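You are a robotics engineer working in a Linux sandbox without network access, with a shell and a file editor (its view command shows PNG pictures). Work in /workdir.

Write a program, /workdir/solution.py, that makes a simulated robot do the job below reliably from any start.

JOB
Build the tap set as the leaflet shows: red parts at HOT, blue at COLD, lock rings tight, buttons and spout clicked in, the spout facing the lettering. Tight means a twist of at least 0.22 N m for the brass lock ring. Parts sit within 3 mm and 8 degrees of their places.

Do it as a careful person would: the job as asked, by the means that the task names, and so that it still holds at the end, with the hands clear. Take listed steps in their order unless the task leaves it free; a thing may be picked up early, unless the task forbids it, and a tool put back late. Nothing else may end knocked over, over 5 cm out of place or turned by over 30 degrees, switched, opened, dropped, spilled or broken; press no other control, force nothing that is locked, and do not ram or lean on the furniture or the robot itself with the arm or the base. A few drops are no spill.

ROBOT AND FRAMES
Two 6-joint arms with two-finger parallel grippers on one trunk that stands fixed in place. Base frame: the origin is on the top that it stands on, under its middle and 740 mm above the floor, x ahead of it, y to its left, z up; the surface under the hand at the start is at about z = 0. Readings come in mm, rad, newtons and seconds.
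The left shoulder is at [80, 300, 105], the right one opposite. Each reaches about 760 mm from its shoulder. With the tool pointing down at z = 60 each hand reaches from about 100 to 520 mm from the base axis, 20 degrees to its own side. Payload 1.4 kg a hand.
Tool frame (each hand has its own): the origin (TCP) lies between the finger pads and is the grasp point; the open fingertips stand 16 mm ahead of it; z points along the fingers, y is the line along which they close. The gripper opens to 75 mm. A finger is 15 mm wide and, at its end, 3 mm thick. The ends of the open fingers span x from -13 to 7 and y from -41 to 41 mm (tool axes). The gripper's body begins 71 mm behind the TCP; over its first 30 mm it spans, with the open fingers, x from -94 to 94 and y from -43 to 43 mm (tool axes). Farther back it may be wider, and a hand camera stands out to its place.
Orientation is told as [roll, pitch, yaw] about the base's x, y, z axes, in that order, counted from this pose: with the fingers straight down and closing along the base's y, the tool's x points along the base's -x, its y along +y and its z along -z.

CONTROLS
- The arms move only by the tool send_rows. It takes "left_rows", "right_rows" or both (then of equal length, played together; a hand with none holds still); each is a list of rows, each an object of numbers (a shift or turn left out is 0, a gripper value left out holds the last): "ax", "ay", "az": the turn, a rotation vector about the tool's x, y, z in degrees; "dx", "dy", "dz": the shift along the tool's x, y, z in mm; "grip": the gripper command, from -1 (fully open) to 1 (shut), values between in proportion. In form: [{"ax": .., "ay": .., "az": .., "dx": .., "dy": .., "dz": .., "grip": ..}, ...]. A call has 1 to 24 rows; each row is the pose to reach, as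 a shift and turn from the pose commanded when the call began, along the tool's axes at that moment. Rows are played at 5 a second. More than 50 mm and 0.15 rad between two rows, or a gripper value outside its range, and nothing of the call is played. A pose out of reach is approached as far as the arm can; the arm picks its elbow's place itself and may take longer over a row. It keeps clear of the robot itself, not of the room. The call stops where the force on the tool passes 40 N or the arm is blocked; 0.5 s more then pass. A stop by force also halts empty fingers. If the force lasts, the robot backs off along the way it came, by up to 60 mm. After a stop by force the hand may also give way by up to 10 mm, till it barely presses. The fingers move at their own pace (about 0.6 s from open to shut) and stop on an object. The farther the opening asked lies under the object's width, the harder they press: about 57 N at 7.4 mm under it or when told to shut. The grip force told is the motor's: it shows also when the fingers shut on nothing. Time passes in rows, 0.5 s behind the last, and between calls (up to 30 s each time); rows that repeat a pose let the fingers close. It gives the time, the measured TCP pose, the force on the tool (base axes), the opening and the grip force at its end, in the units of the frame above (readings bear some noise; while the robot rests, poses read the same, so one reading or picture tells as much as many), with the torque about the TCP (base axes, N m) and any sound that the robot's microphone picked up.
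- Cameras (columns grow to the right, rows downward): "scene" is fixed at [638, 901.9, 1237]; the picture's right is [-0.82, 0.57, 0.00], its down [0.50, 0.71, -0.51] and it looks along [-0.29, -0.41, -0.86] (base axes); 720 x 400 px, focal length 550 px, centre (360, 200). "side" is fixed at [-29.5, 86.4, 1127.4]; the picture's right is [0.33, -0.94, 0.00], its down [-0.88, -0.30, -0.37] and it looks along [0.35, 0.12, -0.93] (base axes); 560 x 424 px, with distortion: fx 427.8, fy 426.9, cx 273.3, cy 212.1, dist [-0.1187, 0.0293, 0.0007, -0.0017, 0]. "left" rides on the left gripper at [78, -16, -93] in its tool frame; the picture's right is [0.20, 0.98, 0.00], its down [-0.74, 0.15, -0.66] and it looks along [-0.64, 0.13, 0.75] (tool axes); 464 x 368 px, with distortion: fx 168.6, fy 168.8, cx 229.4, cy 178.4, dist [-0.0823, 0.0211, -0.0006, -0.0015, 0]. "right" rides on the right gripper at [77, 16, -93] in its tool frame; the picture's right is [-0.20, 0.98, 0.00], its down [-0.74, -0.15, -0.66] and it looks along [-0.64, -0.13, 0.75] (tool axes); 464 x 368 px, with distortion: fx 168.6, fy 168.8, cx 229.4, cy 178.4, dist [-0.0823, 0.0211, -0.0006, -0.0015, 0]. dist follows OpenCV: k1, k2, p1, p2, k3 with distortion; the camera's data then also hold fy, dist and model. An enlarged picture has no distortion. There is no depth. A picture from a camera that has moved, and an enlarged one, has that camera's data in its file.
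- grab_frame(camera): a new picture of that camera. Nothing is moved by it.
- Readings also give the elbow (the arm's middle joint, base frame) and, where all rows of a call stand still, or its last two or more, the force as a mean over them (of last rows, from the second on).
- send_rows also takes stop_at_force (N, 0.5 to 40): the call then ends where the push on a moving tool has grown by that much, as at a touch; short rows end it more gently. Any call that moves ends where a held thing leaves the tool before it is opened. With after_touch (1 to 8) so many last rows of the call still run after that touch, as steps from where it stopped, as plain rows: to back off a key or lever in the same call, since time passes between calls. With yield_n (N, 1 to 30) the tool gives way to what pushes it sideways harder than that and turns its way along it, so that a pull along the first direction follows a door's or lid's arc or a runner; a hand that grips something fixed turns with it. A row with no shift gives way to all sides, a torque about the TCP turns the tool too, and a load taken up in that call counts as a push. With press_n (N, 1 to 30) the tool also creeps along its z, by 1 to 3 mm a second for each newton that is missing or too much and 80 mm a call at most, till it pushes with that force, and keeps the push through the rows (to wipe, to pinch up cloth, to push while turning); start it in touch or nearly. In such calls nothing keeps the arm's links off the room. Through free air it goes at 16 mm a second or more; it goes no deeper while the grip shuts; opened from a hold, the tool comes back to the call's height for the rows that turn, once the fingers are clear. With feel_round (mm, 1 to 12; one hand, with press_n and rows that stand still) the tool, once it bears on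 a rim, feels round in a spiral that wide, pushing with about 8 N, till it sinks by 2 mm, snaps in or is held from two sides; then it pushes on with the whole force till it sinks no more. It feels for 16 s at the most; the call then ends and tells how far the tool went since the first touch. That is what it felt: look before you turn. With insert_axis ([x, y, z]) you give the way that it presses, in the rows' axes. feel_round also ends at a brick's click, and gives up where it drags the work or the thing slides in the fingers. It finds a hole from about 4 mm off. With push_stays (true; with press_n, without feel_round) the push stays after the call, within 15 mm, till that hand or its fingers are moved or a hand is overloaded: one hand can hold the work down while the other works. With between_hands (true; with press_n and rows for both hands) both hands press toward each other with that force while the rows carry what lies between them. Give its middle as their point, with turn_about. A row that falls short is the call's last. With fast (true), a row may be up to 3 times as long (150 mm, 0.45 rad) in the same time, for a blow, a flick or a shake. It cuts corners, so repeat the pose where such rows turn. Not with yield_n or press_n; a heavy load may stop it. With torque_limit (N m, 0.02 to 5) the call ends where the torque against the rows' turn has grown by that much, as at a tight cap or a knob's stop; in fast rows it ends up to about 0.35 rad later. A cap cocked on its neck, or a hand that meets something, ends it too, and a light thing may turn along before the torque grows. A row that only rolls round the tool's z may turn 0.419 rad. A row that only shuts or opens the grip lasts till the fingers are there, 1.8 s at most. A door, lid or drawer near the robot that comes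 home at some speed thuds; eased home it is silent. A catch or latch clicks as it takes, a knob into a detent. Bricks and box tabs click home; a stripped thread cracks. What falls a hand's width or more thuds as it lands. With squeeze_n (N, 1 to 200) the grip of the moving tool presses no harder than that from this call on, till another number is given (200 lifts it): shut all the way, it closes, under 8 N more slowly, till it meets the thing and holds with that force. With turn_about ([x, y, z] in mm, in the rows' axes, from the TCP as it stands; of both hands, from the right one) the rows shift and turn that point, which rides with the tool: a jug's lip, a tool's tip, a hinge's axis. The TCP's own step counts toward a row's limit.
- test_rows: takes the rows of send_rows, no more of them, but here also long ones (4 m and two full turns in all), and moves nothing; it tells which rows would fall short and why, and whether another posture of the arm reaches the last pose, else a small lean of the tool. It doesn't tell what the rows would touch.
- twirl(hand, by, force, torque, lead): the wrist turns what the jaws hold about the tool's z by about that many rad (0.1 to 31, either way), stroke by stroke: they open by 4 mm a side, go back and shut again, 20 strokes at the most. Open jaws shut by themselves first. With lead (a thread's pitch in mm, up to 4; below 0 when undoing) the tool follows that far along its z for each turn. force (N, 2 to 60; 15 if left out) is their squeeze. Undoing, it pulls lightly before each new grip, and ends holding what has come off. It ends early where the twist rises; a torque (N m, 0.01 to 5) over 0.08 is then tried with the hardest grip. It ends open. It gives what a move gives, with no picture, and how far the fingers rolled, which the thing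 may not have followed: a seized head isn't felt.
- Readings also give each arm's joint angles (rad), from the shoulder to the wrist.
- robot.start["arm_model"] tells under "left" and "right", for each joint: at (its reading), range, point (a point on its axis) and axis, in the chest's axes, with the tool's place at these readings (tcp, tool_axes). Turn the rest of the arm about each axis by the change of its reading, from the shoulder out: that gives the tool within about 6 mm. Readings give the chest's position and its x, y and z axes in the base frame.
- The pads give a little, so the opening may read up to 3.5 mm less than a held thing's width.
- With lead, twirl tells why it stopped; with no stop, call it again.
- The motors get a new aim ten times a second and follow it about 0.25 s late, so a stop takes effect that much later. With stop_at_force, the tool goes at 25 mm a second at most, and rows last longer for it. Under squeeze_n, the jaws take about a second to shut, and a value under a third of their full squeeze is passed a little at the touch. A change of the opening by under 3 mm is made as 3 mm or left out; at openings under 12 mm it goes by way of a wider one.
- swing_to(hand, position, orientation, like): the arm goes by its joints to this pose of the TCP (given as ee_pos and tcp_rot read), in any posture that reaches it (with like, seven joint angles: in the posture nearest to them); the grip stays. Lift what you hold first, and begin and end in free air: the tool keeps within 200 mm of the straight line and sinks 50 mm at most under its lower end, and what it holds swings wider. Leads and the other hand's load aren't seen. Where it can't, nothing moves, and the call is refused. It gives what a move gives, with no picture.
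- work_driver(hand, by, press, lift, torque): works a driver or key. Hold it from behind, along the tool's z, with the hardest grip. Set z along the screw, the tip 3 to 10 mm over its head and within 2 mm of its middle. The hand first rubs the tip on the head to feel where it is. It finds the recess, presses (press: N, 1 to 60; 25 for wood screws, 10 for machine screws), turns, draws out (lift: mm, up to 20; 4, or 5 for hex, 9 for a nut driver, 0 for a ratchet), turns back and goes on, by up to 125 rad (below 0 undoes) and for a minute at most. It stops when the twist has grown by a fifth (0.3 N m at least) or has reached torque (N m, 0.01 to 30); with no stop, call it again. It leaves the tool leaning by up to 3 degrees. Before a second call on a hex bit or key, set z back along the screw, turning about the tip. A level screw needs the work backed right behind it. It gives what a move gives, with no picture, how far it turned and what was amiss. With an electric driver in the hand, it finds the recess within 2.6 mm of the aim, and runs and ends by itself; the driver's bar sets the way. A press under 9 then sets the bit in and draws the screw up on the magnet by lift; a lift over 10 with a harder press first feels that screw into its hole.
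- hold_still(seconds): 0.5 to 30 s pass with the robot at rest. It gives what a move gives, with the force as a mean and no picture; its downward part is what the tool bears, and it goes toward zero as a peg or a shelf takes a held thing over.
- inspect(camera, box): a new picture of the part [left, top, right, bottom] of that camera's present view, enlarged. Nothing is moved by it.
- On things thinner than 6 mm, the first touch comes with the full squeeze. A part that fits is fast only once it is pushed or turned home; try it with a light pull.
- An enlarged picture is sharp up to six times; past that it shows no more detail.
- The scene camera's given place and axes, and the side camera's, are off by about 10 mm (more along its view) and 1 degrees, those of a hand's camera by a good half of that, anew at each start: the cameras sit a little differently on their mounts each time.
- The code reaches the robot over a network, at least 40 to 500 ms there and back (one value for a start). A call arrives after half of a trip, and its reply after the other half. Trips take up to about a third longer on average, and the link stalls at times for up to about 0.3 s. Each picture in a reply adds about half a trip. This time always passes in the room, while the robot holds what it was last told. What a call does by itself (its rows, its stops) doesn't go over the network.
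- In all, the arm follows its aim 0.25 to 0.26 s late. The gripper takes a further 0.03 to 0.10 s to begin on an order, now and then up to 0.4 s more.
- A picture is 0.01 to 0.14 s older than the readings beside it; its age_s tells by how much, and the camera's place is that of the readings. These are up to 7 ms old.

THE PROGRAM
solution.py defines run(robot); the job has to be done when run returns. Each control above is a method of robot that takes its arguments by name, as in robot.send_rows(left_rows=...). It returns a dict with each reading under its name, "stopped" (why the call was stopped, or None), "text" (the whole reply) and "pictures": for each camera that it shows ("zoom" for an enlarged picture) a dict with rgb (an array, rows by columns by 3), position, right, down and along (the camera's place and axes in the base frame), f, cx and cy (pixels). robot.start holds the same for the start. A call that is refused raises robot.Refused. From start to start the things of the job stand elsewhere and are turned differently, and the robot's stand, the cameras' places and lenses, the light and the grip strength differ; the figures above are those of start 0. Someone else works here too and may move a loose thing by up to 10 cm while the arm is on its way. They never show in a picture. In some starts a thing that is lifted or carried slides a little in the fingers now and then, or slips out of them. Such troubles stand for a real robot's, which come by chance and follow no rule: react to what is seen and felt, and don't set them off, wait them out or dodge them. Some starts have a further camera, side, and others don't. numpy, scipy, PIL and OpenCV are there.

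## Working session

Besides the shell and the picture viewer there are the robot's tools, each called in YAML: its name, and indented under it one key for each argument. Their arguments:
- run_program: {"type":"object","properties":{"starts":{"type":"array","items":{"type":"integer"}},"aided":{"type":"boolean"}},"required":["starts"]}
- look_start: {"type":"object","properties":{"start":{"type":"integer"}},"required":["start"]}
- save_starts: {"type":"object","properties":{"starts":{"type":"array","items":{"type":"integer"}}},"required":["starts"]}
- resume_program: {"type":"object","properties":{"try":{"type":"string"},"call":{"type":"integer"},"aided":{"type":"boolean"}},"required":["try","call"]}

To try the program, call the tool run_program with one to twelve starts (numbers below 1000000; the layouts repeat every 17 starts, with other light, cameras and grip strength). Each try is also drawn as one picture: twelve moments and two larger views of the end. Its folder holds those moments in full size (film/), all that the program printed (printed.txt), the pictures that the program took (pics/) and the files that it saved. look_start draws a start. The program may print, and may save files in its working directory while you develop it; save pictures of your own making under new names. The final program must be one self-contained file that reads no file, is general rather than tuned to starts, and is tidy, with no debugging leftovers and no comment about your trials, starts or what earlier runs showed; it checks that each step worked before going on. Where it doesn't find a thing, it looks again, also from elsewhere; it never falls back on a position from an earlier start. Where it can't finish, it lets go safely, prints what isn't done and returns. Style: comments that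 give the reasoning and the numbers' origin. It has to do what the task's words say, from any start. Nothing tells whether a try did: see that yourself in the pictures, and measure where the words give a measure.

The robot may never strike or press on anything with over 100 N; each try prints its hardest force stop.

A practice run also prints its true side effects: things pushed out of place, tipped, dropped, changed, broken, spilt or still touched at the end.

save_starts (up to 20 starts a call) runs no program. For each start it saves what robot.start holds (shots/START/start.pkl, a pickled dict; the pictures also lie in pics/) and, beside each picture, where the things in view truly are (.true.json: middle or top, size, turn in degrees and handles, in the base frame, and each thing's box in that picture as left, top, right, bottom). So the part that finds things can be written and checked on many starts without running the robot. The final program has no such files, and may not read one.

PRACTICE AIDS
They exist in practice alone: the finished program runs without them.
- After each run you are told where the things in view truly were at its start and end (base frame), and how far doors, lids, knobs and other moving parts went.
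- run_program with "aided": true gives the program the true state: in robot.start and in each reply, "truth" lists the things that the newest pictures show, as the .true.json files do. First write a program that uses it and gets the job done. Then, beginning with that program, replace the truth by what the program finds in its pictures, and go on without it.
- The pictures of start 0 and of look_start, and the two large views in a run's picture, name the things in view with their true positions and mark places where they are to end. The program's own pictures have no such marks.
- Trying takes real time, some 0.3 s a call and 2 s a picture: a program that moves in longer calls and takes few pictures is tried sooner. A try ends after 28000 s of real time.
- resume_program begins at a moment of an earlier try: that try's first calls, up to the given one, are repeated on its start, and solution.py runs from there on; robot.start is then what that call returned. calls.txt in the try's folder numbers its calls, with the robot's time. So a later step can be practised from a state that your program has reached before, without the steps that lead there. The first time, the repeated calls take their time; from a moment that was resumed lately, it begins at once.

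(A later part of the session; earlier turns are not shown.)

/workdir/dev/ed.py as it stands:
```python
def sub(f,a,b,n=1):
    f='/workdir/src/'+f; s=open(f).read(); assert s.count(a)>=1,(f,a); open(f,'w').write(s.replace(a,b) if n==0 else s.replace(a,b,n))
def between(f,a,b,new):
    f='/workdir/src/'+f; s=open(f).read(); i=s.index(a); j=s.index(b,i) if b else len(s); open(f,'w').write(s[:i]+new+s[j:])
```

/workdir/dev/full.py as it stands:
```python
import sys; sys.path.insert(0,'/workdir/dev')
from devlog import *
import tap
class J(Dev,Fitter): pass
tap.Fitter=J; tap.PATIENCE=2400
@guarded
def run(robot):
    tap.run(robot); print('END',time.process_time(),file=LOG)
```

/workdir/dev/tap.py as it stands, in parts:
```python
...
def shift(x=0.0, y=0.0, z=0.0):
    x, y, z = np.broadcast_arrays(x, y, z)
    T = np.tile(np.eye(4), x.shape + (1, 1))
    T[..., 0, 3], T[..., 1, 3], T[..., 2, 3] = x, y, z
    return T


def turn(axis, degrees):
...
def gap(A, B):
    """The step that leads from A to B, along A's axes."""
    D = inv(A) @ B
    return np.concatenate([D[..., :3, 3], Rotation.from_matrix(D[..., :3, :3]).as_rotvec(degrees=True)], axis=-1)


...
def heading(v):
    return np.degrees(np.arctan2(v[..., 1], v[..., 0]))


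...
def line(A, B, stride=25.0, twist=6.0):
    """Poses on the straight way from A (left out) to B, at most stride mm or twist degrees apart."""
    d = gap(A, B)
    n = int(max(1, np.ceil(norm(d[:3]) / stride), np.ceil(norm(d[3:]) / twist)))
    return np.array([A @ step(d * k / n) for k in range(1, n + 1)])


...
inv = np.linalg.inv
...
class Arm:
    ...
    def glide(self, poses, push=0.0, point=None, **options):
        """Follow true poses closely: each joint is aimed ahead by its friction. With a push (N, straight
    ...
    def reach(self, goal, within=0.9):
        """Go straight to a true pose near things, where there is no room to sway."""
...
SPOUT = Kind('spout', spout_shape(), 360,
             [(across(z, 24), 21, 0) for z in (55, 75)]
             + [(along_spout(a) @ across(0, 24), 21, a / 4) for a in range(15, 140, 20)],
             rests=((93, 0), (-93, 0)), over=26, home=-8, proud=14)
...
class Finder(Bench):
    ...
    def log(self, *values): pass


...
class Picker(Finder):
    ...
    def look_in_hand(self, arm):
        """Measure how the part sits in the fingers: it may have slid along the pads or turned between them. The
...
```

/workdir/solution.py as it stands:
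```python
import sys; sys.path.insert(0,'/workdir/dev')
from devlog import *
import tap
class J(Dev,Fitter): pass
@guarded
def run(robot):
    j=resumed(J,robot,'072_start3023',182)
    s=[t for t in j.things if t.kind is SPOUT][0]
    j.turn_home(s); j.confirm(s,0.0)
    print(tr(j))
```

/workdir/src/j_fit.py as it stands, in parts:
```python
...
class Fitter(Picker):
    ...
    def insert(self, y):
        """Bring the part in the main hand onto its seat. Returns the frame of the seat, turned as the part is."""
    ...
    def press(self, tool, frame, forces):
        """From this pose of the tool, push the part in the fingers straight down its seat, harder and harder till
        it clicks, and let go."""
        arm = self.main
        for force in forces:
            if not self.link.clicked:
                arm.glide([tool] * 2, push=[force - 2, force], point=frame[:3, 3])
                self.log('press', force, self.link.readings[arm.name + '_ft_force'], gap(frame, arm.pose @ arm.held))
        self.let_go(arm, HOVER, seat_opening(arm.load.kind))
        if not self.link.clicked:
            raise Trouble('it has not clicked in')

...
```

View /workdir/runs/074_start3023/004_held.jpg

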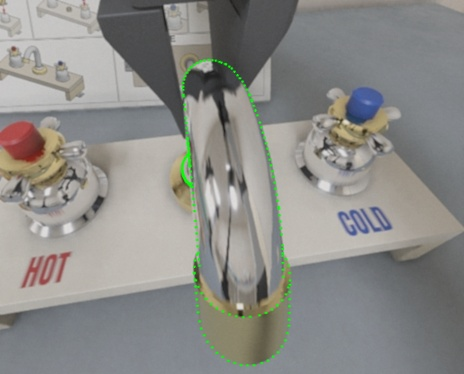

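```bash
cd /workdir; grep -n -A32 "def turn_home" runs/072_start3023/solution.py dev/final_055.py | cut -c1-170 | tail -36; grep -E "press|turn spout|heard|confirm|TROUB" runs/030_start8/log.txt | tail -22; sed -n 180,219p src/b_things.py; grep -A14 "1782 r\|1781 r" runs/072_start3023/moves.txt | cut -c1-170
```

```text
dev/final_055.py:2430:    def turn_home(self, spout):
dev/final_055.py-2431-        """Take the spout, which stands loosely in its seat, from above, and turn it to the lettering in as many
dev/final_055.py-2432-        grips as that takes. Only then is it pushed home, since it no longer swivels once it has clicked."""
dev/final_055.py-2433-        arm = self.main
dev/final_055.py-2434-        for left in range(7, -1, -1):
dev/final_055.py-2435-            yaw = heading((inv(self.deck) @ spout.pose)[:3, 0])
dev/final_055.py-2436-            spout.pose = self.deck @ turn('z', yaw) @ LOOSE_SPOUT
dev/final_055.py-2437-            number, end = self.turning_grip(spout, yaw)
dev/final_055.py-2438-            if not self.go_over(arm, spout, spout.pose @ SPOUT.grips.before[number], SPOUT.grips.openings[number]):
dev/final_055.py-2439-                continue
dev/final_055.py-2440-            frame = self.look_at_seat(0.0)
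dev/final_055.py-2441-            place = self.look_on_seat(spout, frame, 8, 20)
dev/final_055.py-2442-            if place is None:
dev/final_055.py-2443-                raise Trouble('the spout is not seen on its seat')
dev/final_055.py-2444-            if abs(wrap(heading(place[:3, 0]) - yaw)) > 10:      # it has swivelled, so the grip needs thinking over
dev/final_055.py-2445-                spout.pose = frame @ place
dev/final_055.py-2446-                continue
dev/final_055.py-2447-            self.close_on(arm, spout, frame @ place, number)
dev/final_055.py-2448-            # It clicks in only if it is upright within a degree or so.
dev/final_055.py-2449-            turns = np.linspace(yaw + wrap(heading(place[:3, 0]) - yaw), end, int(abs(yaw - end) / 5) + 2)
dev/final_055.py-2450-            cocked = norm(gap(turn('z', turns[0]) @ LOOSE_SPOUT, place)[2:5]) > 3      # then its turn is seen less well
dev/final_055.py-2451-            tools = frame @ turn('z', turns) @ shift(z=max(place[2, 3], SPOUT.home + 2)) @ inv(arm.held)
dev/final_055.py-2452-            arm.glide([*line(arm.pose, tools[0], 2.5, 1.5), *tools[1:]])
dev/final_055.py-2453-            if end == 0 and not (cocked and left > 4):
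dev/final_055.py-2454-                home = frame @ shift(z=SPOUT.home) @ inv(arm.held)
dev/final_055.py-2455-                arm.reach(shift(z=2) @ home, 0.6)
dev/final_055.py-2456-                return self.press(home, frame, (8, 13, 18, 23, 28, 33))
dev/final_055.py-2457-            self.let_go(arm, HOVER, seat_opening(SPOUT))
dev/final_055.py-2458-        raise Trouble('the spout cannot be turned to the lettering')
dev/final_055.py-2459-
dev/final_055.py-2460-    def turning_grip(self, spout, yaw):
dev/final_055.py-2461-        """The number of the grip that turns the spout farthest toward the lettering, and the turn that is left
dev/final_055.py-2462-        then. It is near the spigot's axis, since a push anywhere else would cock the spout."""
1044 >> send_rows {'heard': 'snap'}
1050 confirm [-0.29  0.37  1.35 -0.91  0.03  3.57]
1086 press 6 [1.2 0.5 5.4] [ 0.6   0.56 60.84  0.06 -0.03 -0.08]
1087 >> send_rows {'heard': 'snap'}
1087 press 10 [-2.8 -0.6  6.5] [ 0.64  0.46 59.3  -0.3  -0.08 -0.08]
1092 confirm [-0.17  0.05  0.59 -0.53  0.09  4.02]
1187 confirm [-0.33  0.46  0.33 -0.03 -0.03 -0.59]
1218 TROUBLE the spout is not seen in the fingers
1309 turn spout -119.93 15 21 [-16.42  -1.34 119.89]
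1336 turn spout -37.04 8 8 [-0.39  0.   77.97]
1358 press 8 [ 0.1 -0.2  4.8] [ -1.35   0.   -13.88  -0.17   0.49  -0.14]
1359 press 13 [-1.5 -1.2 11. ] [ -1.65  -0.37 -15.06  -0.17   0.55  -0.14]
1360 >> send_rows {'heard': 'snap'}
1360 press 18 [-0.4 -1.9 13.8] [ -0.95   0.08 -15.95  -0.34   0.55  -0.1 ]
1363 >> send_rows {'heard': 'pop'}
1365 TROUBLE the spout is not seen on its seat
1664 TROUBLE no loose spout is found
1689 TROUBLE the right arm stopped: stopped in row 19 (right hand): the arm was blocked (hand on something outside); the commanded pose is now the measured one
1834 TROUBLE no loose spout is found
1995 TROUBLE no loose spout is found
2124 TROUBLE no loose spout is found
2268 TROUBLE no loose spout is found
            rests=((0, 0), (103, 0), (180, 0)), over=76)
HANDLE = Kind('cross handle', handle_shape(), 90,
              [(across(15.5, 4), 56.6, 0), (turn('z', 45) @ across(15.5, 4), 33.4, 20)],
              rests=((0, 0), (45, 45), (180, 0)), over=76, home=38, least_bite=5)
RED_BUTTON, BLUE_BUTTON = BUTTONS = tuple(
    Kind(name + ' button', button_shape(colour), 0, [(across(8, 72), 17, 0)],
         rests=ANY_WAY_UP, over=76, home=60, proud=4.5) for name, colour in COLOURS)
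COLLAR = Kind('collar', collar_shape(), 0, [(across(6.5), 54, 0)], rests=ANY_WAY_UP, over=36)
SPOUT = Kind('spout', spout_shape(), 360,
             [(across(z, 24), 21, 0) for z in (55, 75)]
             + [(along_spout(a) @ across(0, 24), 21, a / 4) for a in range(15, 140, 20)],
             rests=((93, 0), (-93, 0)), over=26, home=-8, proud=14)
# Before it is pushed home, the spout stands a little higher and leans to its nozzle as far as the seat lets it.
LOOSE_SPOUT = shift(z=SPOUT.home + 12) @ turn('y', -3.6) @ shift(z=-11)
BLOCK = Kind('block', block(-35, 35, -100, 100, 0, 26, WOOD), 180)
HOLE_FLOOR, HOLE_LEAN = 5.0, 3.0      # the block's holes: mm over the table, degrees of play for the spout
LEAFLET = Kind('leaflet', prism([(-210, 210, -96.5, 96, 0), (-210, 210, 90, 96.5, 265)], CREAM), 360)


def in_hole(place, yaw):
    """The pose of the spout in a hole of the block, where it leans to its nozzle."""
    return shift(*place[:2], HOLE_FLOOR) @ turn('z', yaw) @ turn('y', -HOLE_LEAN)


class Thing:
    def __init__(self, kind, pose, fallen=False):
        self.kind, self.shape, self.pose, self.fallen, self.fitted = kind, kind.shape, pose, fallen, False

    @property
    def level(self):
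        """The height of what it rests on."""
        return self.pose[2, 3] - self.kind.grounded(self.pose)[2, 3]

    @property
    def middle(self):
        return carry(self.pose, self.shape.middle)

    @property
    def in_block(self):
        return self.kind is SPOUT and self.pose[2, 2] > 0.99 and self.level < 2 * HOLE_FLOOR
1781 r glide reach 2 at [ 338.4 -194.4  128.9] q [20.  4. 84. 89. 14. 82.] cmd-read [ 0.03  0.33 -0.09 -0.05 -0.13  0.03] F [-1.1 -1.2 -0.6]
1787 r glide turn_home 17 at [ 339.6 -198.7  129.7] q [19.  7. 81. 84.  4. 21.] cmd-read [ 0.16  0.44 -0.56 -0.15 -0.16 -0.43] F [-3.1 -2.3  0.5]
1788 r glide reach 2 at [ 339.8 -199.1  129.6] q [19.  7. 81. 84.  4. 21.] cmd-read [-0.07  0.31 -0.27 -0.24  0.25 -0.33] F [-3.4 -1.1 -0.4]
1789 r glide reach 2 at [ 339.8 -199.1  129.8] q [19.  7. 81. 84.  4. 21.] cmd-read [-0.   -0.28  0.07 -0.49  0.27 -0.38] F [0.  0.8 0.7]
1790 r glide reach 2 at [ 339.8 -199.1  129.8] q [19.  7. 81. 84.  4. 21.] cmd-read [-0.01 -0.31  0.16 -0.59  0.3  -0.44] F [-0.1  0.9 -0.9]
1792 r glide reach 2 at [ 339.7 -199.4  129.7] q [19.  7. 81. 84.  4. 21.] cmd-read [ 0.02 -0.24  0.1  -0.6   0.33 -0.42] F [2.2 1.  1.6]
1793 r glide reach 2 at [ 339.5 -198.9  129.6] q [19.  7. 81. 84.  4. 21.] cmd-read [-0.1   0.01  0.06 -0.67  0.26 -0.4 ] F [-0.3  0.2  0.2]
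1794 r glide press 3 at [ 339.6 -199.2  128.1] q [19.  7. 81. 83.  4. 21.] cmd-read [-0.02  1.5   1.44 -1.11  0.46 -0.1 ] F [1.6 0.5 7.7]
1795 r glide press 3 at [ 339.3 -199.   127.6] q [19.  7. 82. 83.  4. 21.] cmd-read [-0.13  2.6   2.04 -1.24  0.52 -0.17] F [ 1.   0.7 11.1]
1797 r glide press 3 at [ 339.3 -199.3  127. ] q [19.  7. 82. 83.  4. 21.] cmd-read [-0.06  3.55  2.79 -1.51  0.71 -0.2 ] F [ 0.   0.6 16.5]
1798 r glide press 3 at [ 339.2 -199.   126.5] q [19.  7. 82. 83.  4. 21.] cmd-read [-0.11  4.48  3.59 -1.79  0.91 -0.12] F [ 1.  -0.2 22.2]
1800 r glide press 3 at [ 339.8 -199.4  123.8] q [19.  7. 82. 83.  4. 21.] cmd-read [-0.1   5.07  4.23 -1.86  0.9  -0.1 ] F [-0.5 -0.3 24.3]
1801 r glide let_go 2 at [ 342.  -198.8  127.5] q [19.  7. 81. 83.  4. 21.] cmd-read [ 0.1   0.31  0.36 -0.13  0.16 -0.09] F [1.2 0.8 1.5]
1804 r glide let_go 6 at [ 334.7 -198.7  168.2] q [20.  7. 72. 93.  4. 21.] cmd-read [-0.04  0.19 -1.08  0.5   0.06  0.06] F [-0.5 -1.  -1.3]
1807 r follow route 6 at [ 280.9 -231.8  230.7] q [ 15. -18.  81.  91.   1.  18.] cmd-read [-0.08 -0.02  0.48  0.12 -0.32 -0.43] F [0.5 2.1 2.4]
```

```bash
cd /workdir; cat > /tmp/e1.py <<'EOF'
import sys; sys.path.insert(0,'dev')
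from ed import *
sub('j_fit.py','''        it clicks, and let go."""
        arm = self.main
        for force in forces:
            if not self.link.clicked:
                arm.glide([tool] * 2, push=[force - 2, force], point=frame[:3, 3])
                self.log('press', force, self.link.readings[arm.name + '_ft_force'], gap(frame, arm.pose @ arm.held))
''','''        it clicks, and once more, since a catch that has only just taken may pop out again. Then let go."""
        arm = self.main
        for force in forces:
            clicked = self.link.clicked
            arm.glide([tool] * 2, push=[force - 2, force], point=frame[:3, 3])
            self.log('press', force, self.link.readings[arm.name + '_ft_force'], gap(frame, arm.pose @ arm.held))
            if clicked:
                break
''')
between('j_fit.py','''        arm = self.main
        for _ in range(3):
            held, home''','''    def turning_grip''','''        arm, raised_home = self.main, frame @ shift(z=SPOUT.home + 2)
        arm.reach(raised_home @ inv(arm.held), 0.6)
        for _ in range(3):
            held = arm.held
            self.look_in_hand(arm)
            slip = gap(held, arm.held)[5]      # the seat holds it in all other ways
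            self.log('slip', gap(held, arm.held), heading((inv(frame) @ arm.pose @ arm.held)[:3, 0]), [(t['yaw'], t['tilt'], t['centre']) for t in self.link.readings.get('truth') or [] if 'silver spout' in t['name']])
            arm.held = held
            if abs(slip) < 2:
                break
            arm.held = held @ turn('z', slip)
            arm.glide(line(arm.pose, raised_home @ inv(arm.held), 8.0, 2.0))
        return frame @ shift(z=SPOUT.home) @ inv(arm.held)

''')
EOF
cat dev/ed.py; python3 /tmp/e1.py; python3 dev/build.py; grep -n -A20 "def aim_spout" src/j_fit.py; cp solution.py dev/res_074.py
```

```text
def sub(f,a,b,n=1):
    f='/workdir/src/'+f; s=open(f).read(); assert s.count(a)>=1,(f,a); open(f,'w').write(s.replace(a,b) if n==0 else s.replace(a,b,n))
def between(f,a,b,new):
    f='/workdir/src/'+f; s=open(f).read(); i=s.index(a); j=s.index(b,i) if b else len(s); open(f,'w').write(s[:i]+new+s[j:])
246:    def aim_spout(self, frame):
247-        """Hold the spout upright and toward the lettering just over its home, and return the tool's pose for that.
248-        Its round tube may have turned in the fingers, and 4 degrees would put its middle 3 mm aside."""
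249-        arm, raised_home = self.main, frame @ shift(z=SPOUT.home + 2)
250-        arm.reach(raised_home @ inv(arm.held), 0.6)
251-        for _ in range(3):
252-            held = arm.held
253-            self.look_in_hand(arm)
254-            slip = gap(held, arm.held)[5]      # the seat holds it in all other ways
255-            self.log('slip', gap(held, arm.held), heading((inv(frame) @ arm.pose @ arm.held)[:3, 0]), [(t['yaw'], t['tilt'], t['centre']) for t in self.link.readings.get('truth') or [] if 'silver spout' in t['name']])
256-            arm.held = held
257-            if abs(slip) < 2:
258-                break
259-            arm.held = held @ turn('z', slip)
260-            arm.glide(line(arm.pose, raised_home @ inv(arm.held), 8.0, 2.0))
261-        return frame @ shift(z=SPOUT.home) @ inv(arm.held)
262-
263-    def turning_grip(self, spout, goal, yaw):
264-        """The number of the grip that turns the spout, which stands this far turned from a goal, farthest toward
265-        that, and the turn that is left then. It is near the spigot's axis, since a push anywhere else would cock
266-        the spout."""
```

resume_program:
  try: "072_start3023"
  call: 1004
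  aided: true

```text
start 3023: the program ran to its end; ended at 1793 s after 20 calls; force stops 0; side effects: tap spout is still touched; picture: runs/075_start3023/film.png
truly, at the start (base frame, mm): red valve middle [395.0, 135.0, 38.0], turned 14.0 degrees; silver bell cover middle [147.0, -241.0, 19.0], turned -5.0 degrees; gold cross handle middle [372.0, -517.0, 11.0], turned -38.0 degrees; blue valve middle [227.0, 195.0, 38.0], turned 139.0 degrees; silver bell cover middle [476.0, -424.0, 19.0], turned 40.0 degrees; gold cross handle middle [176.0, -457.0, 11.0], turned 90.0 degrees; gold spout collar middle [464.0, 167.0, 7.0], turned -94.0 degrees; brass lock ring middle [208.0, 269.0, 8.0], turned -139.0 degrees; red button middle [153.0, -20.0, 6.0], turned -17.0 degrees; brass lock ring middle [371.0, 217.0, 8.0], turned 81.0 degrees; blue button middle [223.0, -181.0, 6.0], turned -76.0 degrees; silver spout middle [425.0, 47.0, 18.0], turned -49.0 degrees; valve block middle [313.0, 75.0, 13.0], turned -83.0 degrees; tap set leaflet middle [594.0, -107.0, 133.0], turned -95.0 degrees
truly, at the end (base frame, mm): silver bell cover middle [339.0, -100.0, 75.0], turned 170.0 degrees; gold cross handle middle [339.0, -300.0, 105.0], turned 0.0 degrees; silver bell cover middle [339.0, -300.0, 75.0], turned 57.0 degrees; gold cross handle middle [339.0, -100.0, 105.0], turned 180.0 degrees; gold spout collar middle [339.0, -201.0, 63.0], turned 170.0 degrees; red button middle [339.0, -100.0, 122.0], turned -51.0 degrees; blue button middle [339.0, -300.0, 122.0], turned -147.0 degrees; silver spout middle [303.0, -200.0, 118.0], turned -90.0 degrees; tap set leaflet middle [594.0, -107.0, 133.0], turned -95.0 degrees; valve block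 middle [313.0, 76.0, 13.0], turned -82.0 degrees
CRASH
```

```bash
cd /workdir; cat runs/075_start3023/log.txt | cut -c1-200; tail -12 runs/075_start3023/moves.txt | cut -c1-170
```

```text
1762 MEM 100 now 100 ['_run_code', '<module>', 'g', 'run', 'resumed', 'anchor']
1763 grip right spout [ 319.99 -164.66  112.6 ] lean 11.10 opening 37
1766 MEM 157 now 128 ['<module>', 'g', 'run', 'turn_home', 'go_over', 'set_grip']
1766 spare 172.75
1771 #1 seat seat 0.72 [ 0.1   0.43  0.18 -0.05  0.09  0.14]
1771 #2 on spout 0.69 [ 0.55  0.22  1.3  -0.41 -1.09  0.05]
1782 in [ 0.01  0.45 -0.22 -0.14  0.15 -0.  ]
1784 turn spout -59.64 -59.72 0.00 [ 0.55  0.22  1.3  -0.41 -1.09 -0.  ] [-0.39  0.   77.97]
1793 #3 held spout 0.62 [ 1.6  -0.51 -0.43 -0.38 -0.01  0.84] [ 8.04 -0.51 78.23]
Traceback (most recent call last):
  File "/workdir/dev/devlog.py", line 56, in g
    try: f(robot)
         ~^^^^^^^
  File "solution.py", line 9, in run
    j.turn_home(s); j.confirm(s,0.0)
    ~~~~~~~~~~~^^^
  File "/workdir/dev/tap.py", line 2504, in turn_home
    return self.press(self.aim_spout(frame), frame, (8, 13, 18, 23, 28, 33))
                      ~~~~~~~~~~~~~~^^^^^^^
  File "/workdir/dev/tap.py", line 2517, in aim_spout
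    self.log('slip', gap(held, arm.held), heading((inv(frame) @ arm.pose @ arm.held)[:3, 0]), [(t['yaw'], t['tilt'], t['centre']) for t in self.link.readings.get('truth') or [] if 'silver spout' in t[
    ~~~~~~~~^^^^^^^^^^^^^^^^^^^^^^^^^^^^^^^^^^^^^^^^^^^^^^^^^^^^^^^^^^^^^^^^^^^^^^^^^^^^^^^^^^^^^^^^^^^^^^^^^^^^^^^^^^^^^^^^^^^^^^^^^^^^^^^^^^^^^^^^^^^^^^^^^^^^^^^^^^^^^^^^^^^^^^^^^^^^^^^^^^^^^^^^^^^^
  File "/workdir/dev/devlog.py", line 10, in log
    def log(s,*v): print('%4.0f'%s.link.readings['clock'],*map(fmt,v),file=LOG)
                   ~~~~~^^^^^^^^^^^^^^^^^^^^^^^^^^^^^^^^^^^^^^^^^^^^^^^^^^^^^^^
  File "/workdir/dev/devlog.py", line 6, in fmt
    def fmt(v): return np.array2string(np.array(v,float),precision=2,suppress_small=True,max_line_width=300) if isinstance(v,np.ndarray) or isinstance(v,list) and v and not isinstance(v[0],str) else '
                                       ~~~~~~~~^^^^^^^^^
ValueError: setting an array element with a sequence. The requested array has an inhomogeneous shape after 2 dimensions. The detected shape was (1, 3) + inhomogeneous part.
1771 r follow route 14 at [ 331.6 -188.4  173.6] q [21.  4. 74. 99. 12. 83.] cmd-read [ 0.09  0.66 -0.22 -0.19  0.36 -0.16] F [-1.7 -1.5 -0.7]
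1777 r settle go_in 8 at [ 335.5 -187.   162.7] q [22.  5. 75. 97. 14. 83.] cmd-read [-0.05 -0.13  0.14 -0.09 -0.01 -0.23] F [1.6 0.6 0.1]
1778 r glide reach 6 at [ 338.6 -194.3  126.4] q [20.  4. 84. 88. 14. 82.] cmd-read [-0.19 -0.17 -0.24  0.14 -0.1  -0.52] F [3.4 2.3 1.7]
1780 r glide reach 2 at [ 337.4 -193.8  126.5] q [20.  5. 84. 89. 14. 82.] cmd-read [-0.11  0.18 -0.77  0.49 -0.15 -0.45] F [ 0.  -0.7 -0.1]
1781 r glide reach 2 at [ 338.  -194.6  128.9] q [20.  4. 84. 89. 14. 81.] cmd-read [-0.17 -0.14 -0.4   0.07 -0.13 -0.12] F [ 0.2  0.6 -0.8]
1782 r glide reach 2 at [ 339.1 -193.6  128.7] q [20.  4. 84. 89. 14. 82.] cmd-read [ 0.06  0.06 -0.07 -0.12 -0.01  0.19] F [0.6 0.3 0.3]
1788 r glide turn_home 17 at [ 340.  -198.8  128.1] q [19.  7. 81. 83.  4. 21.] cmd-read [ 0.28  0.32 -0.67  0.05  0.07 -0.51] F [-2.2 -0.4  0. ]
1789 r glide reach 2 at [ 340.  -199.   128.2] q [19.  7. 81. 83.  4. 21.] cmd-read [ 0.18  0.38 -0.69  0.44  0.45 -0.35] F [-0.9 -1.   0.8]
1790 r glide reach 2 at [ 340.1 -199.   128.2] q [19.  7. 81. 83.  4. 21.] cmd-read [ 0.18  0.45 -0.74  0.49  0.52 -0.26] F [-1.6 -0.6  0.6]
1792 r glide reach 2 at [ 340.1 -198.8  128.1] q [19.  7. 81. 83.  4. 21.] cmd-read [ 0.15  0.41 -0.79  0.53  0.55 -0.22] F [-2.6 -1.5  0.8]
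1793 r glide reach 2 at [ 340.1 -199.1  128.2] q [19.  7. 81. 83.  4. 21.] cmd-read [ 0.13  0.38 -0.85  0.57  0.61 -0.09] F [-2.9 -1.5 -0.3]
```

```bash
cd /workdir; cat > /tmp/e1.py <<'EOF'
import sys; sys.path.insert(0,'dev')
from ed import *
sub('j_fit.py',"[(t['yaw'], t['tilt'], t['centre']) for t in self.link.readings.get('truth') or [] if 'silver spout' in t['name']])","str([(t['yaw'], t['tilt'], t['centre']) for t in self.link.readings.get('truth') or [] if 'silver spout' in t['name']]))")
EOF
python3 /tmp/e1.py; python3 dev/build.py; cp dev/full.py solution.py
```

```text
(no output)
```

run_program:
  starts: [3042,3043,3044,3045,3046,3047,3048,3049,3050,3051]
  aided: true

```text
start 3042: the program ran to its end; ended at 1761 s after 1148 calls; force stops 0; side effects: none; picture: runs/076_start3042/film.png
truly, at the start (base frame, mm): red valve middle [632.0, 137.0, 38.0], turned 134.0 degrees; silver bell cover middle [156.0, -335.0, 19.0], turned 68.0 degrees; gold cross handle middle [200.0, -475.0, 11.0], turned -52.0 degrees; blue valve middle [141.0, 116.0, 38.0], turned 99.0 degrees; silver bell cover middle [292.0, -465.0, 19.0], turned 84.0 degrees; gold cross handle middle [81.0, -505.0, 11.0], turned 101.0 degrees; gold spout collar middle [423.0, 270.0, 7.0], turned 98.0 degrees; brass lock ring middle [218.0, 176.0, 8.0], turned 116.0 degrees; red button middle [227.0, -204.0, 6.0], turned 14.0 degrees; brass lock ring middle [329.0, 199.0, 8.0], turned 5.0 degrees; blue button middle [235.0, -332.0, 6.0], turned 19.0 degrees; silver spout middle [421.0, 99.0, 14.0], turned 124.0 degrees; tap set leaflet middle [568.0, -285.0, 133.0], turned -83.0 degrees; valve block middle [344.0, 55.0, 13.0], turned -90.0 degrees
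truly, at the end (base frame, mm): red valve middle [339.0, -100.0, 86.0], turned 0.0 degrees; silver bell cover middle [339.0, -300.0, 75.0], turned 23.0 degrees; gold cross handle middle [339.0, -100.0, 105.0], turned 0.0 degrees; blue valve middle [338.0, -300.0, 86.0], turned 0.0 degrees; silver bell cover middle [339.0, -100.0, 75.0], turned -136.0 degrees; gold cross handle middle [338.0, -300.0, 105.0], turned 179.0 degrees; gold spout collar middle [340.0, -200.0, 63.0], turned -60.0 degrees; brass lock ring middle [339.0, -300.0, 69.0], turned 29.0 degrees; brass lock ring middle [339.0, -100.0, 69.0], turned -125.0 degrees; blue button middle [338.0, -300.0, 122.0], turned 102.0 degrees; silver spout middle [302.0, -200.0, 116.0], turned -90.0 degrees; valve block middle [340.0, 49.0, 13.0], turned -92.0 degrees
bell cover: the bell cover does not go onto its seat
bell cover: the bell cover is not where it was
cross handle: the right arm stopped: stopped in row 5 (right hand): the held thing left the tool; the commanded pose is now the measured one
spout: the right arm stopped: stopped in row 4 (right hand): the held thing left the tool; the commanded pose is now the measured one
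The tap set is built.

start 3043: the program ran to its end; ended at 1289 s after 796 calls; force stops 0; side effects: none; picture: runs/076_start3043/film.png
truly, at the start (base frame, mm): red valve middle [408.0, 296.0, 38.0], turned -75.0 degrees; silver bell cover middle [196.0, 299.0, 19.0], turned 8.0 degrees; gold cross handle middle [221.0, -167.0, 11.0], turned -112.0 degrees; blue valve middle [121.0, 463.0, 38.0], turned 43.0 degrees; silver bell cover middle [314.0, -90.0, 19.0], turned 147.0 degrees; gold cross handle middle [223.0, -69.0, 11.0], turned -10.0 degrees; gold spout collar middle [613.0, 480.0, 7.0], turned 3.0 degrees; brass lock ring middle [361.0, 613.0, 8.0], turned 37.0 degrees; red button middle [118.0, 378.0, 6.0], turned 78.0 degrees; brass lock ring middle [233.0, 543.0, 8.0], turned -80.0 degrees; blue button middle [121.0, 122.0, 6.0], turned -175.0 degrees; silver spout middle [406.0, 413.0, 14.0], turned 96.0 degrees; valve block middle [294.0, 455.0, 13.0], turned -90.0 degrees; tap set leaflet middle [560.0, 102.0, 133.0], turned -88.0 degrees
truly, at the end (base frame, mm): red valve middle [289.0, 300.0, 86.0], turned -89.0 degrees; silver bell cover middle [290.0, 300.0, 75.0], turned 161.0 degrees; gold cross handle middle [288.0, 100.0, 105.0], turned 1.0 degrees; blue valve middle [289.0, 100.0, 86.0], turned 1.0 degrees; silver bell cover middle [289.0, 100.0, 75.0], turned 157.0 degrees; gold cross handle middle [289.0, 300.0, 105.0], turned 90.0 degrees; gold spout collar middle [289.0, 200.0, 63.0], turned -32.0 degrees; brass lock ring middle [289.0, 100.0, 69.0], turned -101.0 degrees; red button middle [289.0, 300.0, 122.0], turned 171.0 degrees; brass lock ring middle [289.0, 300.0, 69.0], turned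 -148.0 degrees; blue button middle [289.0, 100.0, 122.0], turned -73.0 degrees; silver spout middle [252.0, 200.0, 116.0], turned -91.0 degrees; valve block middle [294.0, 455.0, 13.0], turned -90.0 degrees
bell cover: the bell cover is not where it was
The tap set is built.

start 3044: the program ran to its end; ended at 1317 s after 847 calls; force stops 0; side effects: none; picture: runs/076_start3044/film.png
truly, at the start (base frame, mm): red valve middle [265.0, -119.0, 38.0], turned 97.0 degrees; silver bell cover middle [320.0, -497.0, 19.0], turned -30.0 degrees; gold cross handle middle [148.0, -547.0, 11.0], turned -168.0 degrees; blue valve middle [149.0, -157.0, 38.0], turned 38.0 degrees; silver bell cover middle [231.0, -293.0, 19.0], turned -81.0 degrees; gold cross handle middle [492.0, -636.0, 11.0], turned 34.0 degrees; gold spout collar middle [514.0, 209.0, 7.0], turned 43.0 degrees; brass lock ring middle [249.0, 191.0, 8.0], turned -28.0 degrees; red button middle [267.0, -191.0, 6.0], turned 16.0 degrees; brass lock ring middle [377.0, 182.0, 8.0], turned 83.0 degrees; blue button middle [194.0, -221.0, 6.0], turned 89.0 degrees; silver spout middle [497.0, 65.0, 14.0], turned 90.0 degrees; tap set leaflet middle [618.0, -321.0, 133.0], turned -93.0 degrees; valve block middle [344.0, 55.0, 13.0], turned -90.0 degrees
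truly, at the end (base frame, mm): red valve middle [339.0, -100.0, 86.0], turned 90.0 degrees; silver bell cover middle [339.0, -300.0, 75.0], turned -67.0 degrees; gold cross handle middle [339.0, -100.0, 105.0], turned -90.0 degrees; blue valve middle [339.0, -300.0, 86.0], turned 0.0 degrees; silver bell cover middle [339.0, -100.0, 75.0], turned -20.0 degrees; gold cross handle middle [339.0, -300.0, 105.0], turned 90.0 degrees; gold spout collar middle [339.0, -200.0, 63.0], turned -55.0 degrees; brass lock ring middle [339.0, -300.0, 69.0], turned -154.0 degrees; red button middle [339.0, -100.0, 122.0], turned 47.0 degrees; brass lock ring middle [339.0, -100.0, 69.0], turned 53.0 degrees; blue button middle [339.0, -300.0, 122.0], turned 93.0 degrees; silver spout middle [302.0, -200.0, 116.0], turned -91.0 degrees; valve block middle [344.0, 55.0, 13.0], turned -90.0 degrees
The tap set is built.

start 3045: the program ran to its end; ended at 1171 s after 785 calls; force stops 0; side effects: none; picture: runs/076_start3045/film.png
truly, at the start (base frame, mm): red valve middle [414.0, -231.0, 38.0], turned 102.0 degrees; silver bell cover middle [412.0, -366.0, 19.0], turned 167.0 degrees; gold cross handle middle [357.0, -628.0, 11.0], turned -65.0 degrees; blue valve middle [547.0, -23.0, 38.0], turned 53.0 degrees; silver bell cover middle [209.0, -473.0, 19.0], turned -22.0 degrees; gold cross handle middle [325.0, -510.0, 11.0], turned 129.0 degrees; gold spout collar middle [439.0, 106.0, 7.0], turned 33.0 degrees; brass lock ring middle [158.0, 73.0, 8.0], turned 178.0 degrees; red button middle [121.0, -145.0, 6.0], turned -156.0 degrees; brass lock ring middle [329.0, 184.0, 8.0], turned -18.0 degrees; blue button middle [182.0, -374.0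, 6.0], turned 32.0 degrees; silver spout middle [348.0, -60.0, 25.0], turned -60.0 degrees; valve block middle [252.0, -11.0, 13.0], turned -86.0 degrees; tap set leaflet middle [591.0, -320.0, 133.0], turned -91.0 degrees
truly, at the end (base frame, mm): red valve middle [338.0, -200.0, 86.0], turned 90.0 degrees; silver bell cover middle [338.0, -200.0, 75.0], turned -58.0 degrees; gold cross handle middle [338.0, -400.0, 105.0], turned 0.0 degrees; blue valve middle [338.0, -400.0, 86.0], turned 1.0 degrees; silver bell cover middle [339.0, -401.0, 75.0], turned 8.0 degrees; gold cross handle middle [339.0, -200.0, 105.0], turned 90.0 degrees; gold spout collar middle [340.0, -301.0, 63.0], turned 5.0 degrees; brass lock ring middle [339.0, -200.0, 69.0], turned 112.0 degrees; red button middle [338.0, -200.0, 122.0], turned -175.0 degrees; brass lock ring middle [339.0, -400.0, 69.0], turned -146.0 degrees; blue button middle [338.0, -400.0, 122.0], turned 84.0 degrees; silver spout middle [302.0, -301.0, 116.0], turned -89.0 degrees; valve block middle [251.0, -11.0, 13.0], turned -86.0 degrees
lock ring: the lock ring is not where it was
spout: the spout does not sit at its place
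The tap set is built.

start 3046: the program ran to its end; ended at 1291 s after 796 calls; force stops 0; side effects: none; picture: runs/076_start3046/film.png
truly, at the start (base frame, mm): red valve middle [406.0, 212.0, 38.0], turned 127.0 degrees; silver bell cover middle [292.0, 0.0, 19.0], turned -34.0 degrees; gold cross handle middle [409.0, -98.0, 11.0], turned -110.0 degrees; blue valve middle [148.0, 221.0, 38.0], turned 67.0 degrees; silver bell cover middle [422.0, 98.0, 19.0], turned 153.0 degrees; gold cross handle middle [232.0, -191.0, 11.0], turned -39.0 degrees; gold spout collar middle [118.0, 492.0, 7.0], turned 169.0 degrees; brass lock ring middle [230.0, 620.0, 8.0], turned -41.0 degrees; red button middle [209.0, 435.0, 6.0], turned 31.0 degrees; brass lock ring middle [361.0, 636.0, 8.0], turned -96.0 degrees; blue button middle [183.0, 266.0, 6.0], turned 34.0 degrees; silver spout middle [362.0, 413.0, 44.0], turned 69.0 degrees; tap set leaflet middle [627.0, 214.0, 133.0], turned -102.0 degrees; valve block middle [344.0, 508.0, 13.0], turned -89.0 degrees
truly, at the end (base frame, mm): red valve middle [339.0, 350.0, 86.0], turned 180.0 degrees; silver bell cover middle [338.0, 150.0, 75.0], turned -8.0 degrees; gold cross handle middle [339.0, 350.0, 105.0], turned -90.0 degrees; blue valve middle [339.0, 150.0, 86.0], turned 90.0 degrees; silver bell cover middle [338.0, 350.0, 75.0], turned -97.0 degrees; gold cross handle middle [339.0, 150.0, 105.0], turned 0.0 degrees; gold spout collar middle [340.0, 249.0, 63.0], turned 91.0 degrees; brass lock ring middle [339.0, 150.0, 69.0], turned 126.0 degrees; red button middle [339.0, 350.0, 122.0], turned -6.0 degrees; brass lock ring middle [339.0, 350.0, 69.0], turned -147.0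 degrees; blue button middle [339.0, 150.0, 122.0], turned -30.0 degrees; silver spout middle [302.0, 249.0, 116.0], turned -89.0 degrees; valve block middle [345.0, 507.0, 13.0], turned -89.0 degrees
The tap set is built.

start 3047: the program ran to its end; ended at 1328 s after 775 calls; force stops 0; side effects: none; picture: runs/076_start3047/film.png
truly, at the start (base frame, mm): red valve middle [378.0, 172.0, 38.0], turned -134.0 degrees; silver bell cover middle [155.0, -507.0, 19.0], turned 120.0 degrees; gold cross handle middle [506.0, -594.0, 11.0], turned 55.0 degrees; blue valve middle [252.0, -388.0, 38.0], turned 50.0 degrees; silver bell cover middle [315.0, -556.0, 19.0], turned 134.0 degrees; gold cross handle middle [311.0, -679.0, 11.0], turned -101.0 degrees; gold spout collar middle [177.0, 60.0, 7.0], turned -168.0 degrees; brass lock ring middle [189.0, 136.0, 8.0], turned -95.0 degrees; red button middle [145.0, -206.0, 6.0], turned -70.0 degrees; brass lock ring middle [354.0, 55.0, 8.0], turned -17.0 degrees; blue button middle [253.0, -213.0, 6.0], turned -129.0 degrees; silver spout middle [476.0, 8.0, 14.0], turned 50.0 degrees; tap set leaflet middle [629.0, -317.0, 133.0], turned -89.0 degrees; valve block middle [353.0, -33.0, 13.0], turned -86.0 degrees
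truly, at the end (base frame, mm): red valve middle [339.0, -200.0, 86.0], turned 180.0 degrees; silver bell cover middle [339.0, -401.0, 75.0], turned 168.0 degrees; gold cross handle middle [339.0, -200.0, 105.0], turned 89.0 degrees; blue valve middle [339.0, -400.0, 86.0], turned 89.0 degrees; silver bell cover middle [340.0, -200.0, 75.0], turned -164.0 degrees; gold cross handle middle [339.0, -400.0, 105.0], turned -90.0 degrees; gold spout collar middle [340.0, -300.0, 63.0], turned 119.0 degrees; brass lock ring middle [339.0, -400.0, 69.0], turned 152.0 degrees; red button middle [339.0, -200.0, 122.0], turned -52.0 degrees; brass lock ring middle [339.0, -200.0, 69.0], turned -67.0 degrees; blue button middle [339.0, -400.0, 122.0], turned -138.0 degrees; silver spout middle [302.0, -301.0, 116.0], turned -89.0 degrees; valve block middle [353.0, -33.0, 13.0], turned -86.0 degrees
The tap set is built.

start 3048: the program ran to its end; ended at 1346 s after 766 calls; force stops 0; side effects: none; picture: runs/076_start3048/film.png
truly, at the start (base frame, mm): red valve middle [218.0, -254.0, 38.0], turned 57.0 degrees; silver bell cover middle [461.0, -582.0, 19.0], turned -175.0 degrees; gold cross handle middle [427.0, -686.0, 11.0], turned 18.0 degrees; blue valve middle [272.0, -299.0, 38.0], turned 105.0 degrees; silver bell cover middle [295.0, -681.0, 19.0], turned 1.0 degrees; gold cross handle middle [119.0, -426.0, 11.0], turned 139.0 degrees; gold spout collar middle [491.0, 47.0, 7.0], turned 152.0 degrees; brass lock ring middle [121.0, 89.0, 8.0], turned 89.0 degrees; red button middle [209.0, -193.0, 6.0], turned -142.0 degrees; brass lock ring middle [292.0, 103.0, 8.0], turned -18.0 degrees; blue button middle [266.0,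 -226.0, 6.0], turned -48.0 degrees; silver spout middle [361.0, -78.0, 72.0], turned -10.0 degrees; tap set leaflet middle [609.0, -268.0, 133.0], turned -69.0 degrees; valve block middle [304.0, -27.0, 13.0], turned -100.0 degrees
truly, at the end (base frame, mm): red valve middle [339.0, -200.0, 86.0], turned 0.0 degrees; silver bell cover middle [340.0, -200.0, 75.0], turned -119.0 degrees; gold cross handle middle [339.0, -400.0, 105.0], turned 89.0 degrees; silver bell cover middle [338.0, -400.0, 75.0], turned 41.0 degrees; gold cross handle middle [339.0, -200.0, 105.0], turned 90.0 degrees; gold spout collar middle [340.0, -300.0, 63.0], turned 142.0 degrees; brass lock ring middle [339.0, -400.0, 69.0], turned -39.0 degrees; red button middle [339.0, -200.0, 122.0], turned -147.0 degrees; brass lock ring middle [339.0, -200.0, 69.0], turned 14.0 degrees; blue button middle [339.0, -400.0, 122.0], turned -67.0 degrees; silver spout middle [302.0, -300.0, 116.0], turned -90.0 degrees; valve block middle [304.0, -28.0, 13.0], turned -100.0 degrees
lock ring: the right arm stopped: stopped in row 5 (right hand): the held thing left the tool; the commanded pose is now the measured one
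The tap set is built.

start 3049: the program ran to its end; ended at 1200 s after 780 calls; force stops 0; side effects: none; picture: runs/076_start3049/film.png
truly, at the start (base frame, mm): red valve middle [109.0, -68.0, 38.0], turned -40.0 degrees; silver bell cover middle [412.0, -630.0, 19.0], turned 42.0 degrees; gold cross handle middle [342.0, -512.0, 11.0], turned -37.0 degrees; blue valve middle [178.0, -29.0, 38.0], turned 107.0 degrees; silver bell cover middle [490.0, -541.0, 19.0], turned 80.0 degrees; gold cross handle middle [128.0, -589.0, 11.0], turned -85.0 degrees; gold spout collar middle [507.0, 77.0, 7.0], turned -29.0 degrees; brass lock ring middle [157.0, 136.0, 8.0], turned -8.0 degrees; red button middle [206.0, -140.0, 6.0], turned 107.0 degrees; brass lock ring middle [263.0, 219.0, 8.0], turned -64.0 degrees; blue button middle [214.0, -263.0, 6.0], turned -107.0 degrees; silver spout middle [422.0, 5.0, 14.0], turned -15.0 degrees; tap set leaflet middle [637.0, -239.0, 133.0], turned -100.0 degrees; valve block middle [344.0, 55.0, 13.0], turned -90.0 degrees
truly, at the end (base frame, mm): red valve middle [339.0, -100.0, 86.0], turned -90.0 degrees; silver bell cover middle [338.0, -301.0, 75.0], turned 85.0 degrees; gold cross handle middle [339.0, -100.0, 105.0], turned 0.0 degrees; blue valve middle [339.0, -300.0, 86.0], turned 0.0 degrees; silver bell cover middle [339.0, -100.0, 75.0], turned 151.0 degrees; gold cross handle middle [339.0, -301.0, 105.0], turned 0.0 degrees; gold spout collar middle [340.0, -200.0, 63.0], turned -56.0 degrees; brass lock ring middle [339.0, -100.0, 69.0], turned -38.0 degrees; red button middle [339.0, -100.0, 122.0], turned 105.0 degrees; brass lock ring middle [339.0, -300.0,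 69.0], turned 111.0 degrees; blue button middle [339.0, -300.0, 122.0], turned 179.0 degrees; silver spout middle [302.0, -200.0, 116.0], turned -90.0 degrees; valve block middle [344.0, 55.0, 13.0], turned -90.0 degrees
The tap set is built.

start 3050: the program ran to its end; ended at 1465 s after 970 calls; force stops 0; side effects: none; picture: runs/076_start3050/film.png
truly, at the start (base frame, mm): red valve middle [66.0, 52.0, 38.0], turned -21.0 degrees; silver bell cover middle [126.0, -414.0, 19.0], turned 122.0 degrees; gold cross handle middle [334.0, -548.0, 11.0], turned 21.0 degrees; blue valve middle [406.0, -97.0, 38.0], turned -8.0 degrees; silver bell cover middle [307.0, -425.0, 19.0], turned 89.0 degrees; gold cross handle middle [173.0, -558.0, 11.0], turned -122.0 degrees; gold spout collar middle [458.0, 190.0, 7.0], turned -56.0 degrees; brass lock ring middle [136.0, 197.0, 8.0], turned 158.0 degrees; red button middle [234.0, -130.0, 6.0], turned 33.0 degrees; brass lock ring middle [264.0, 146.0, 8.0], turned 131.0 degrees; blue button middle [172.0, -178.0, 6.0], turned 95.0 degrees; silver spout middle [435.0, 53.0, 31.0], turned 35.0 degrees; tap set leaflet middle [578.0, -172.0, 133.0], turned -88.0 degrees; valve block middle [344.0, 55.0, 13.0], turned -91.0 degrees
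truly, at the end (base frame, mm): red valve middle [339.0, -100.0, 86.0], turned 0.0 degrees; silver bell cover middle [339.0, -300.0, 75.0], turned -175.0 degrees; gold cross handle middle [339.0, -101.0, 105.0], turned 90.0 degrees; blue valve middle [339.0, -300.0, 86.0], turned 0.0 degrees; silver bell cover middle [339.0, -100.0, 75.0], turned 160.0 degrees; gold cross handle middle [339.0, -300.0, 105.0], turned -90.0 degrees; gold spout collar middle [340.0, -200.0, 63.0], turned 166.0 degrees; brass lock ring middle [339.0, -300.0, 69.0], turned 49.0 degrees; red button middle [339.0, -100.0, 122.0], turned -16.0 degrees; brass lock ring middle [339.0, -100.0, 69.0], turned 70.0 degrees; blue button middle [339.0, -300.0, 122.0], turned 73.0 degrees; silver spout middle [302.0, -201.0, 116.0], turned -88.0 degrees; valve block middle [344.0, 55.0, 13.0], turned -91.0 degrees
bell cover: the bell cover is not where it was
The tap set is built.

start 3051: the program ran to its end; ended at 1359 s after 917 calls; force stops 0; side effects: none; picture: runs/076_start3051/film.png
truly, at the start (base frame, mm): red valve middle [480.0, 92.0, 38.0], turned 8.0 degrees; silver bell cover middle [220.0, -351.0, 19.0], turned 75.0 degrees; gold cross handle middle [225.0, -554.0, 11.0], turned 165.0 degrees; blue valve middle [425.0, -91.0, 38.0], turned 101.0 degrees; silver bell cover middle [440.0, -278.0, 19.0], turned -43.0 degrees; gold cross handle middle [405.0, -434.0, 11.0], turned -162.0 degrees; gold spout collar middle [225.0, 198.0, 7.0], turned 60.0 degrees; brass lock ring middle [380.0, 267.0, 8.0], turned -126.0 degrees; red button middle [145.0, -141.0, 6.0], turned 15.0 degrees; brass lock ring middle [477.0, 243.0, 8.0], turned -65.0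 degrees; blue button middle [220.0, -126.0, 6.0], turned -65.0 degrees; silver spout middle [602.0, 89.0, 14.0], turned -125.0 degrees; tap set leaflet middle [630.0, -243.0, 133.0], turned -101.0 degrees; valve block middle [344.0, 55.0, 13.0], turned -90.0 degrees
truly, at the end (base frame, mm): red valve middle [339.0, -100.0, 86.0], turned 0.0 degrees; silver bell cover middle [339.0, -300.0, 75.0], turned -168.0 degrees; gold cross handle middle [339.0, -301.0, 105.0], turned 180.0 degrees; blue valve middle [339.0, -300.0, 86.0], turned 90.0 degrees; silver bell cover middle [339.0, -99.0, 75.0], turned -65.0 degrees; gold cross handle middle [339.0, -100.0, 105.0], turned -90.0 degrees; gold spout collar middle [339.0, -199.0, 63.0], turned -67.0 degrees; brass lock ring middle [339.0, -100.0, 69.0], turned 108.0 degrees; red button middle [339.0, -100.0, 122.0], turned 86.0 degrees; brass lock ring middle [339.0, -300.0, 69.0], turned 169.0 degrees; blue button middle [339.0, -300.0, 122.0], turned -147.0 degrees; silver spout middle [302.0, -200.0, 116.0], turned -90.0 degrees; valve block middle [344.0, 55.0, 13.0], turned -90.0 degrees
The tap set is built.
```

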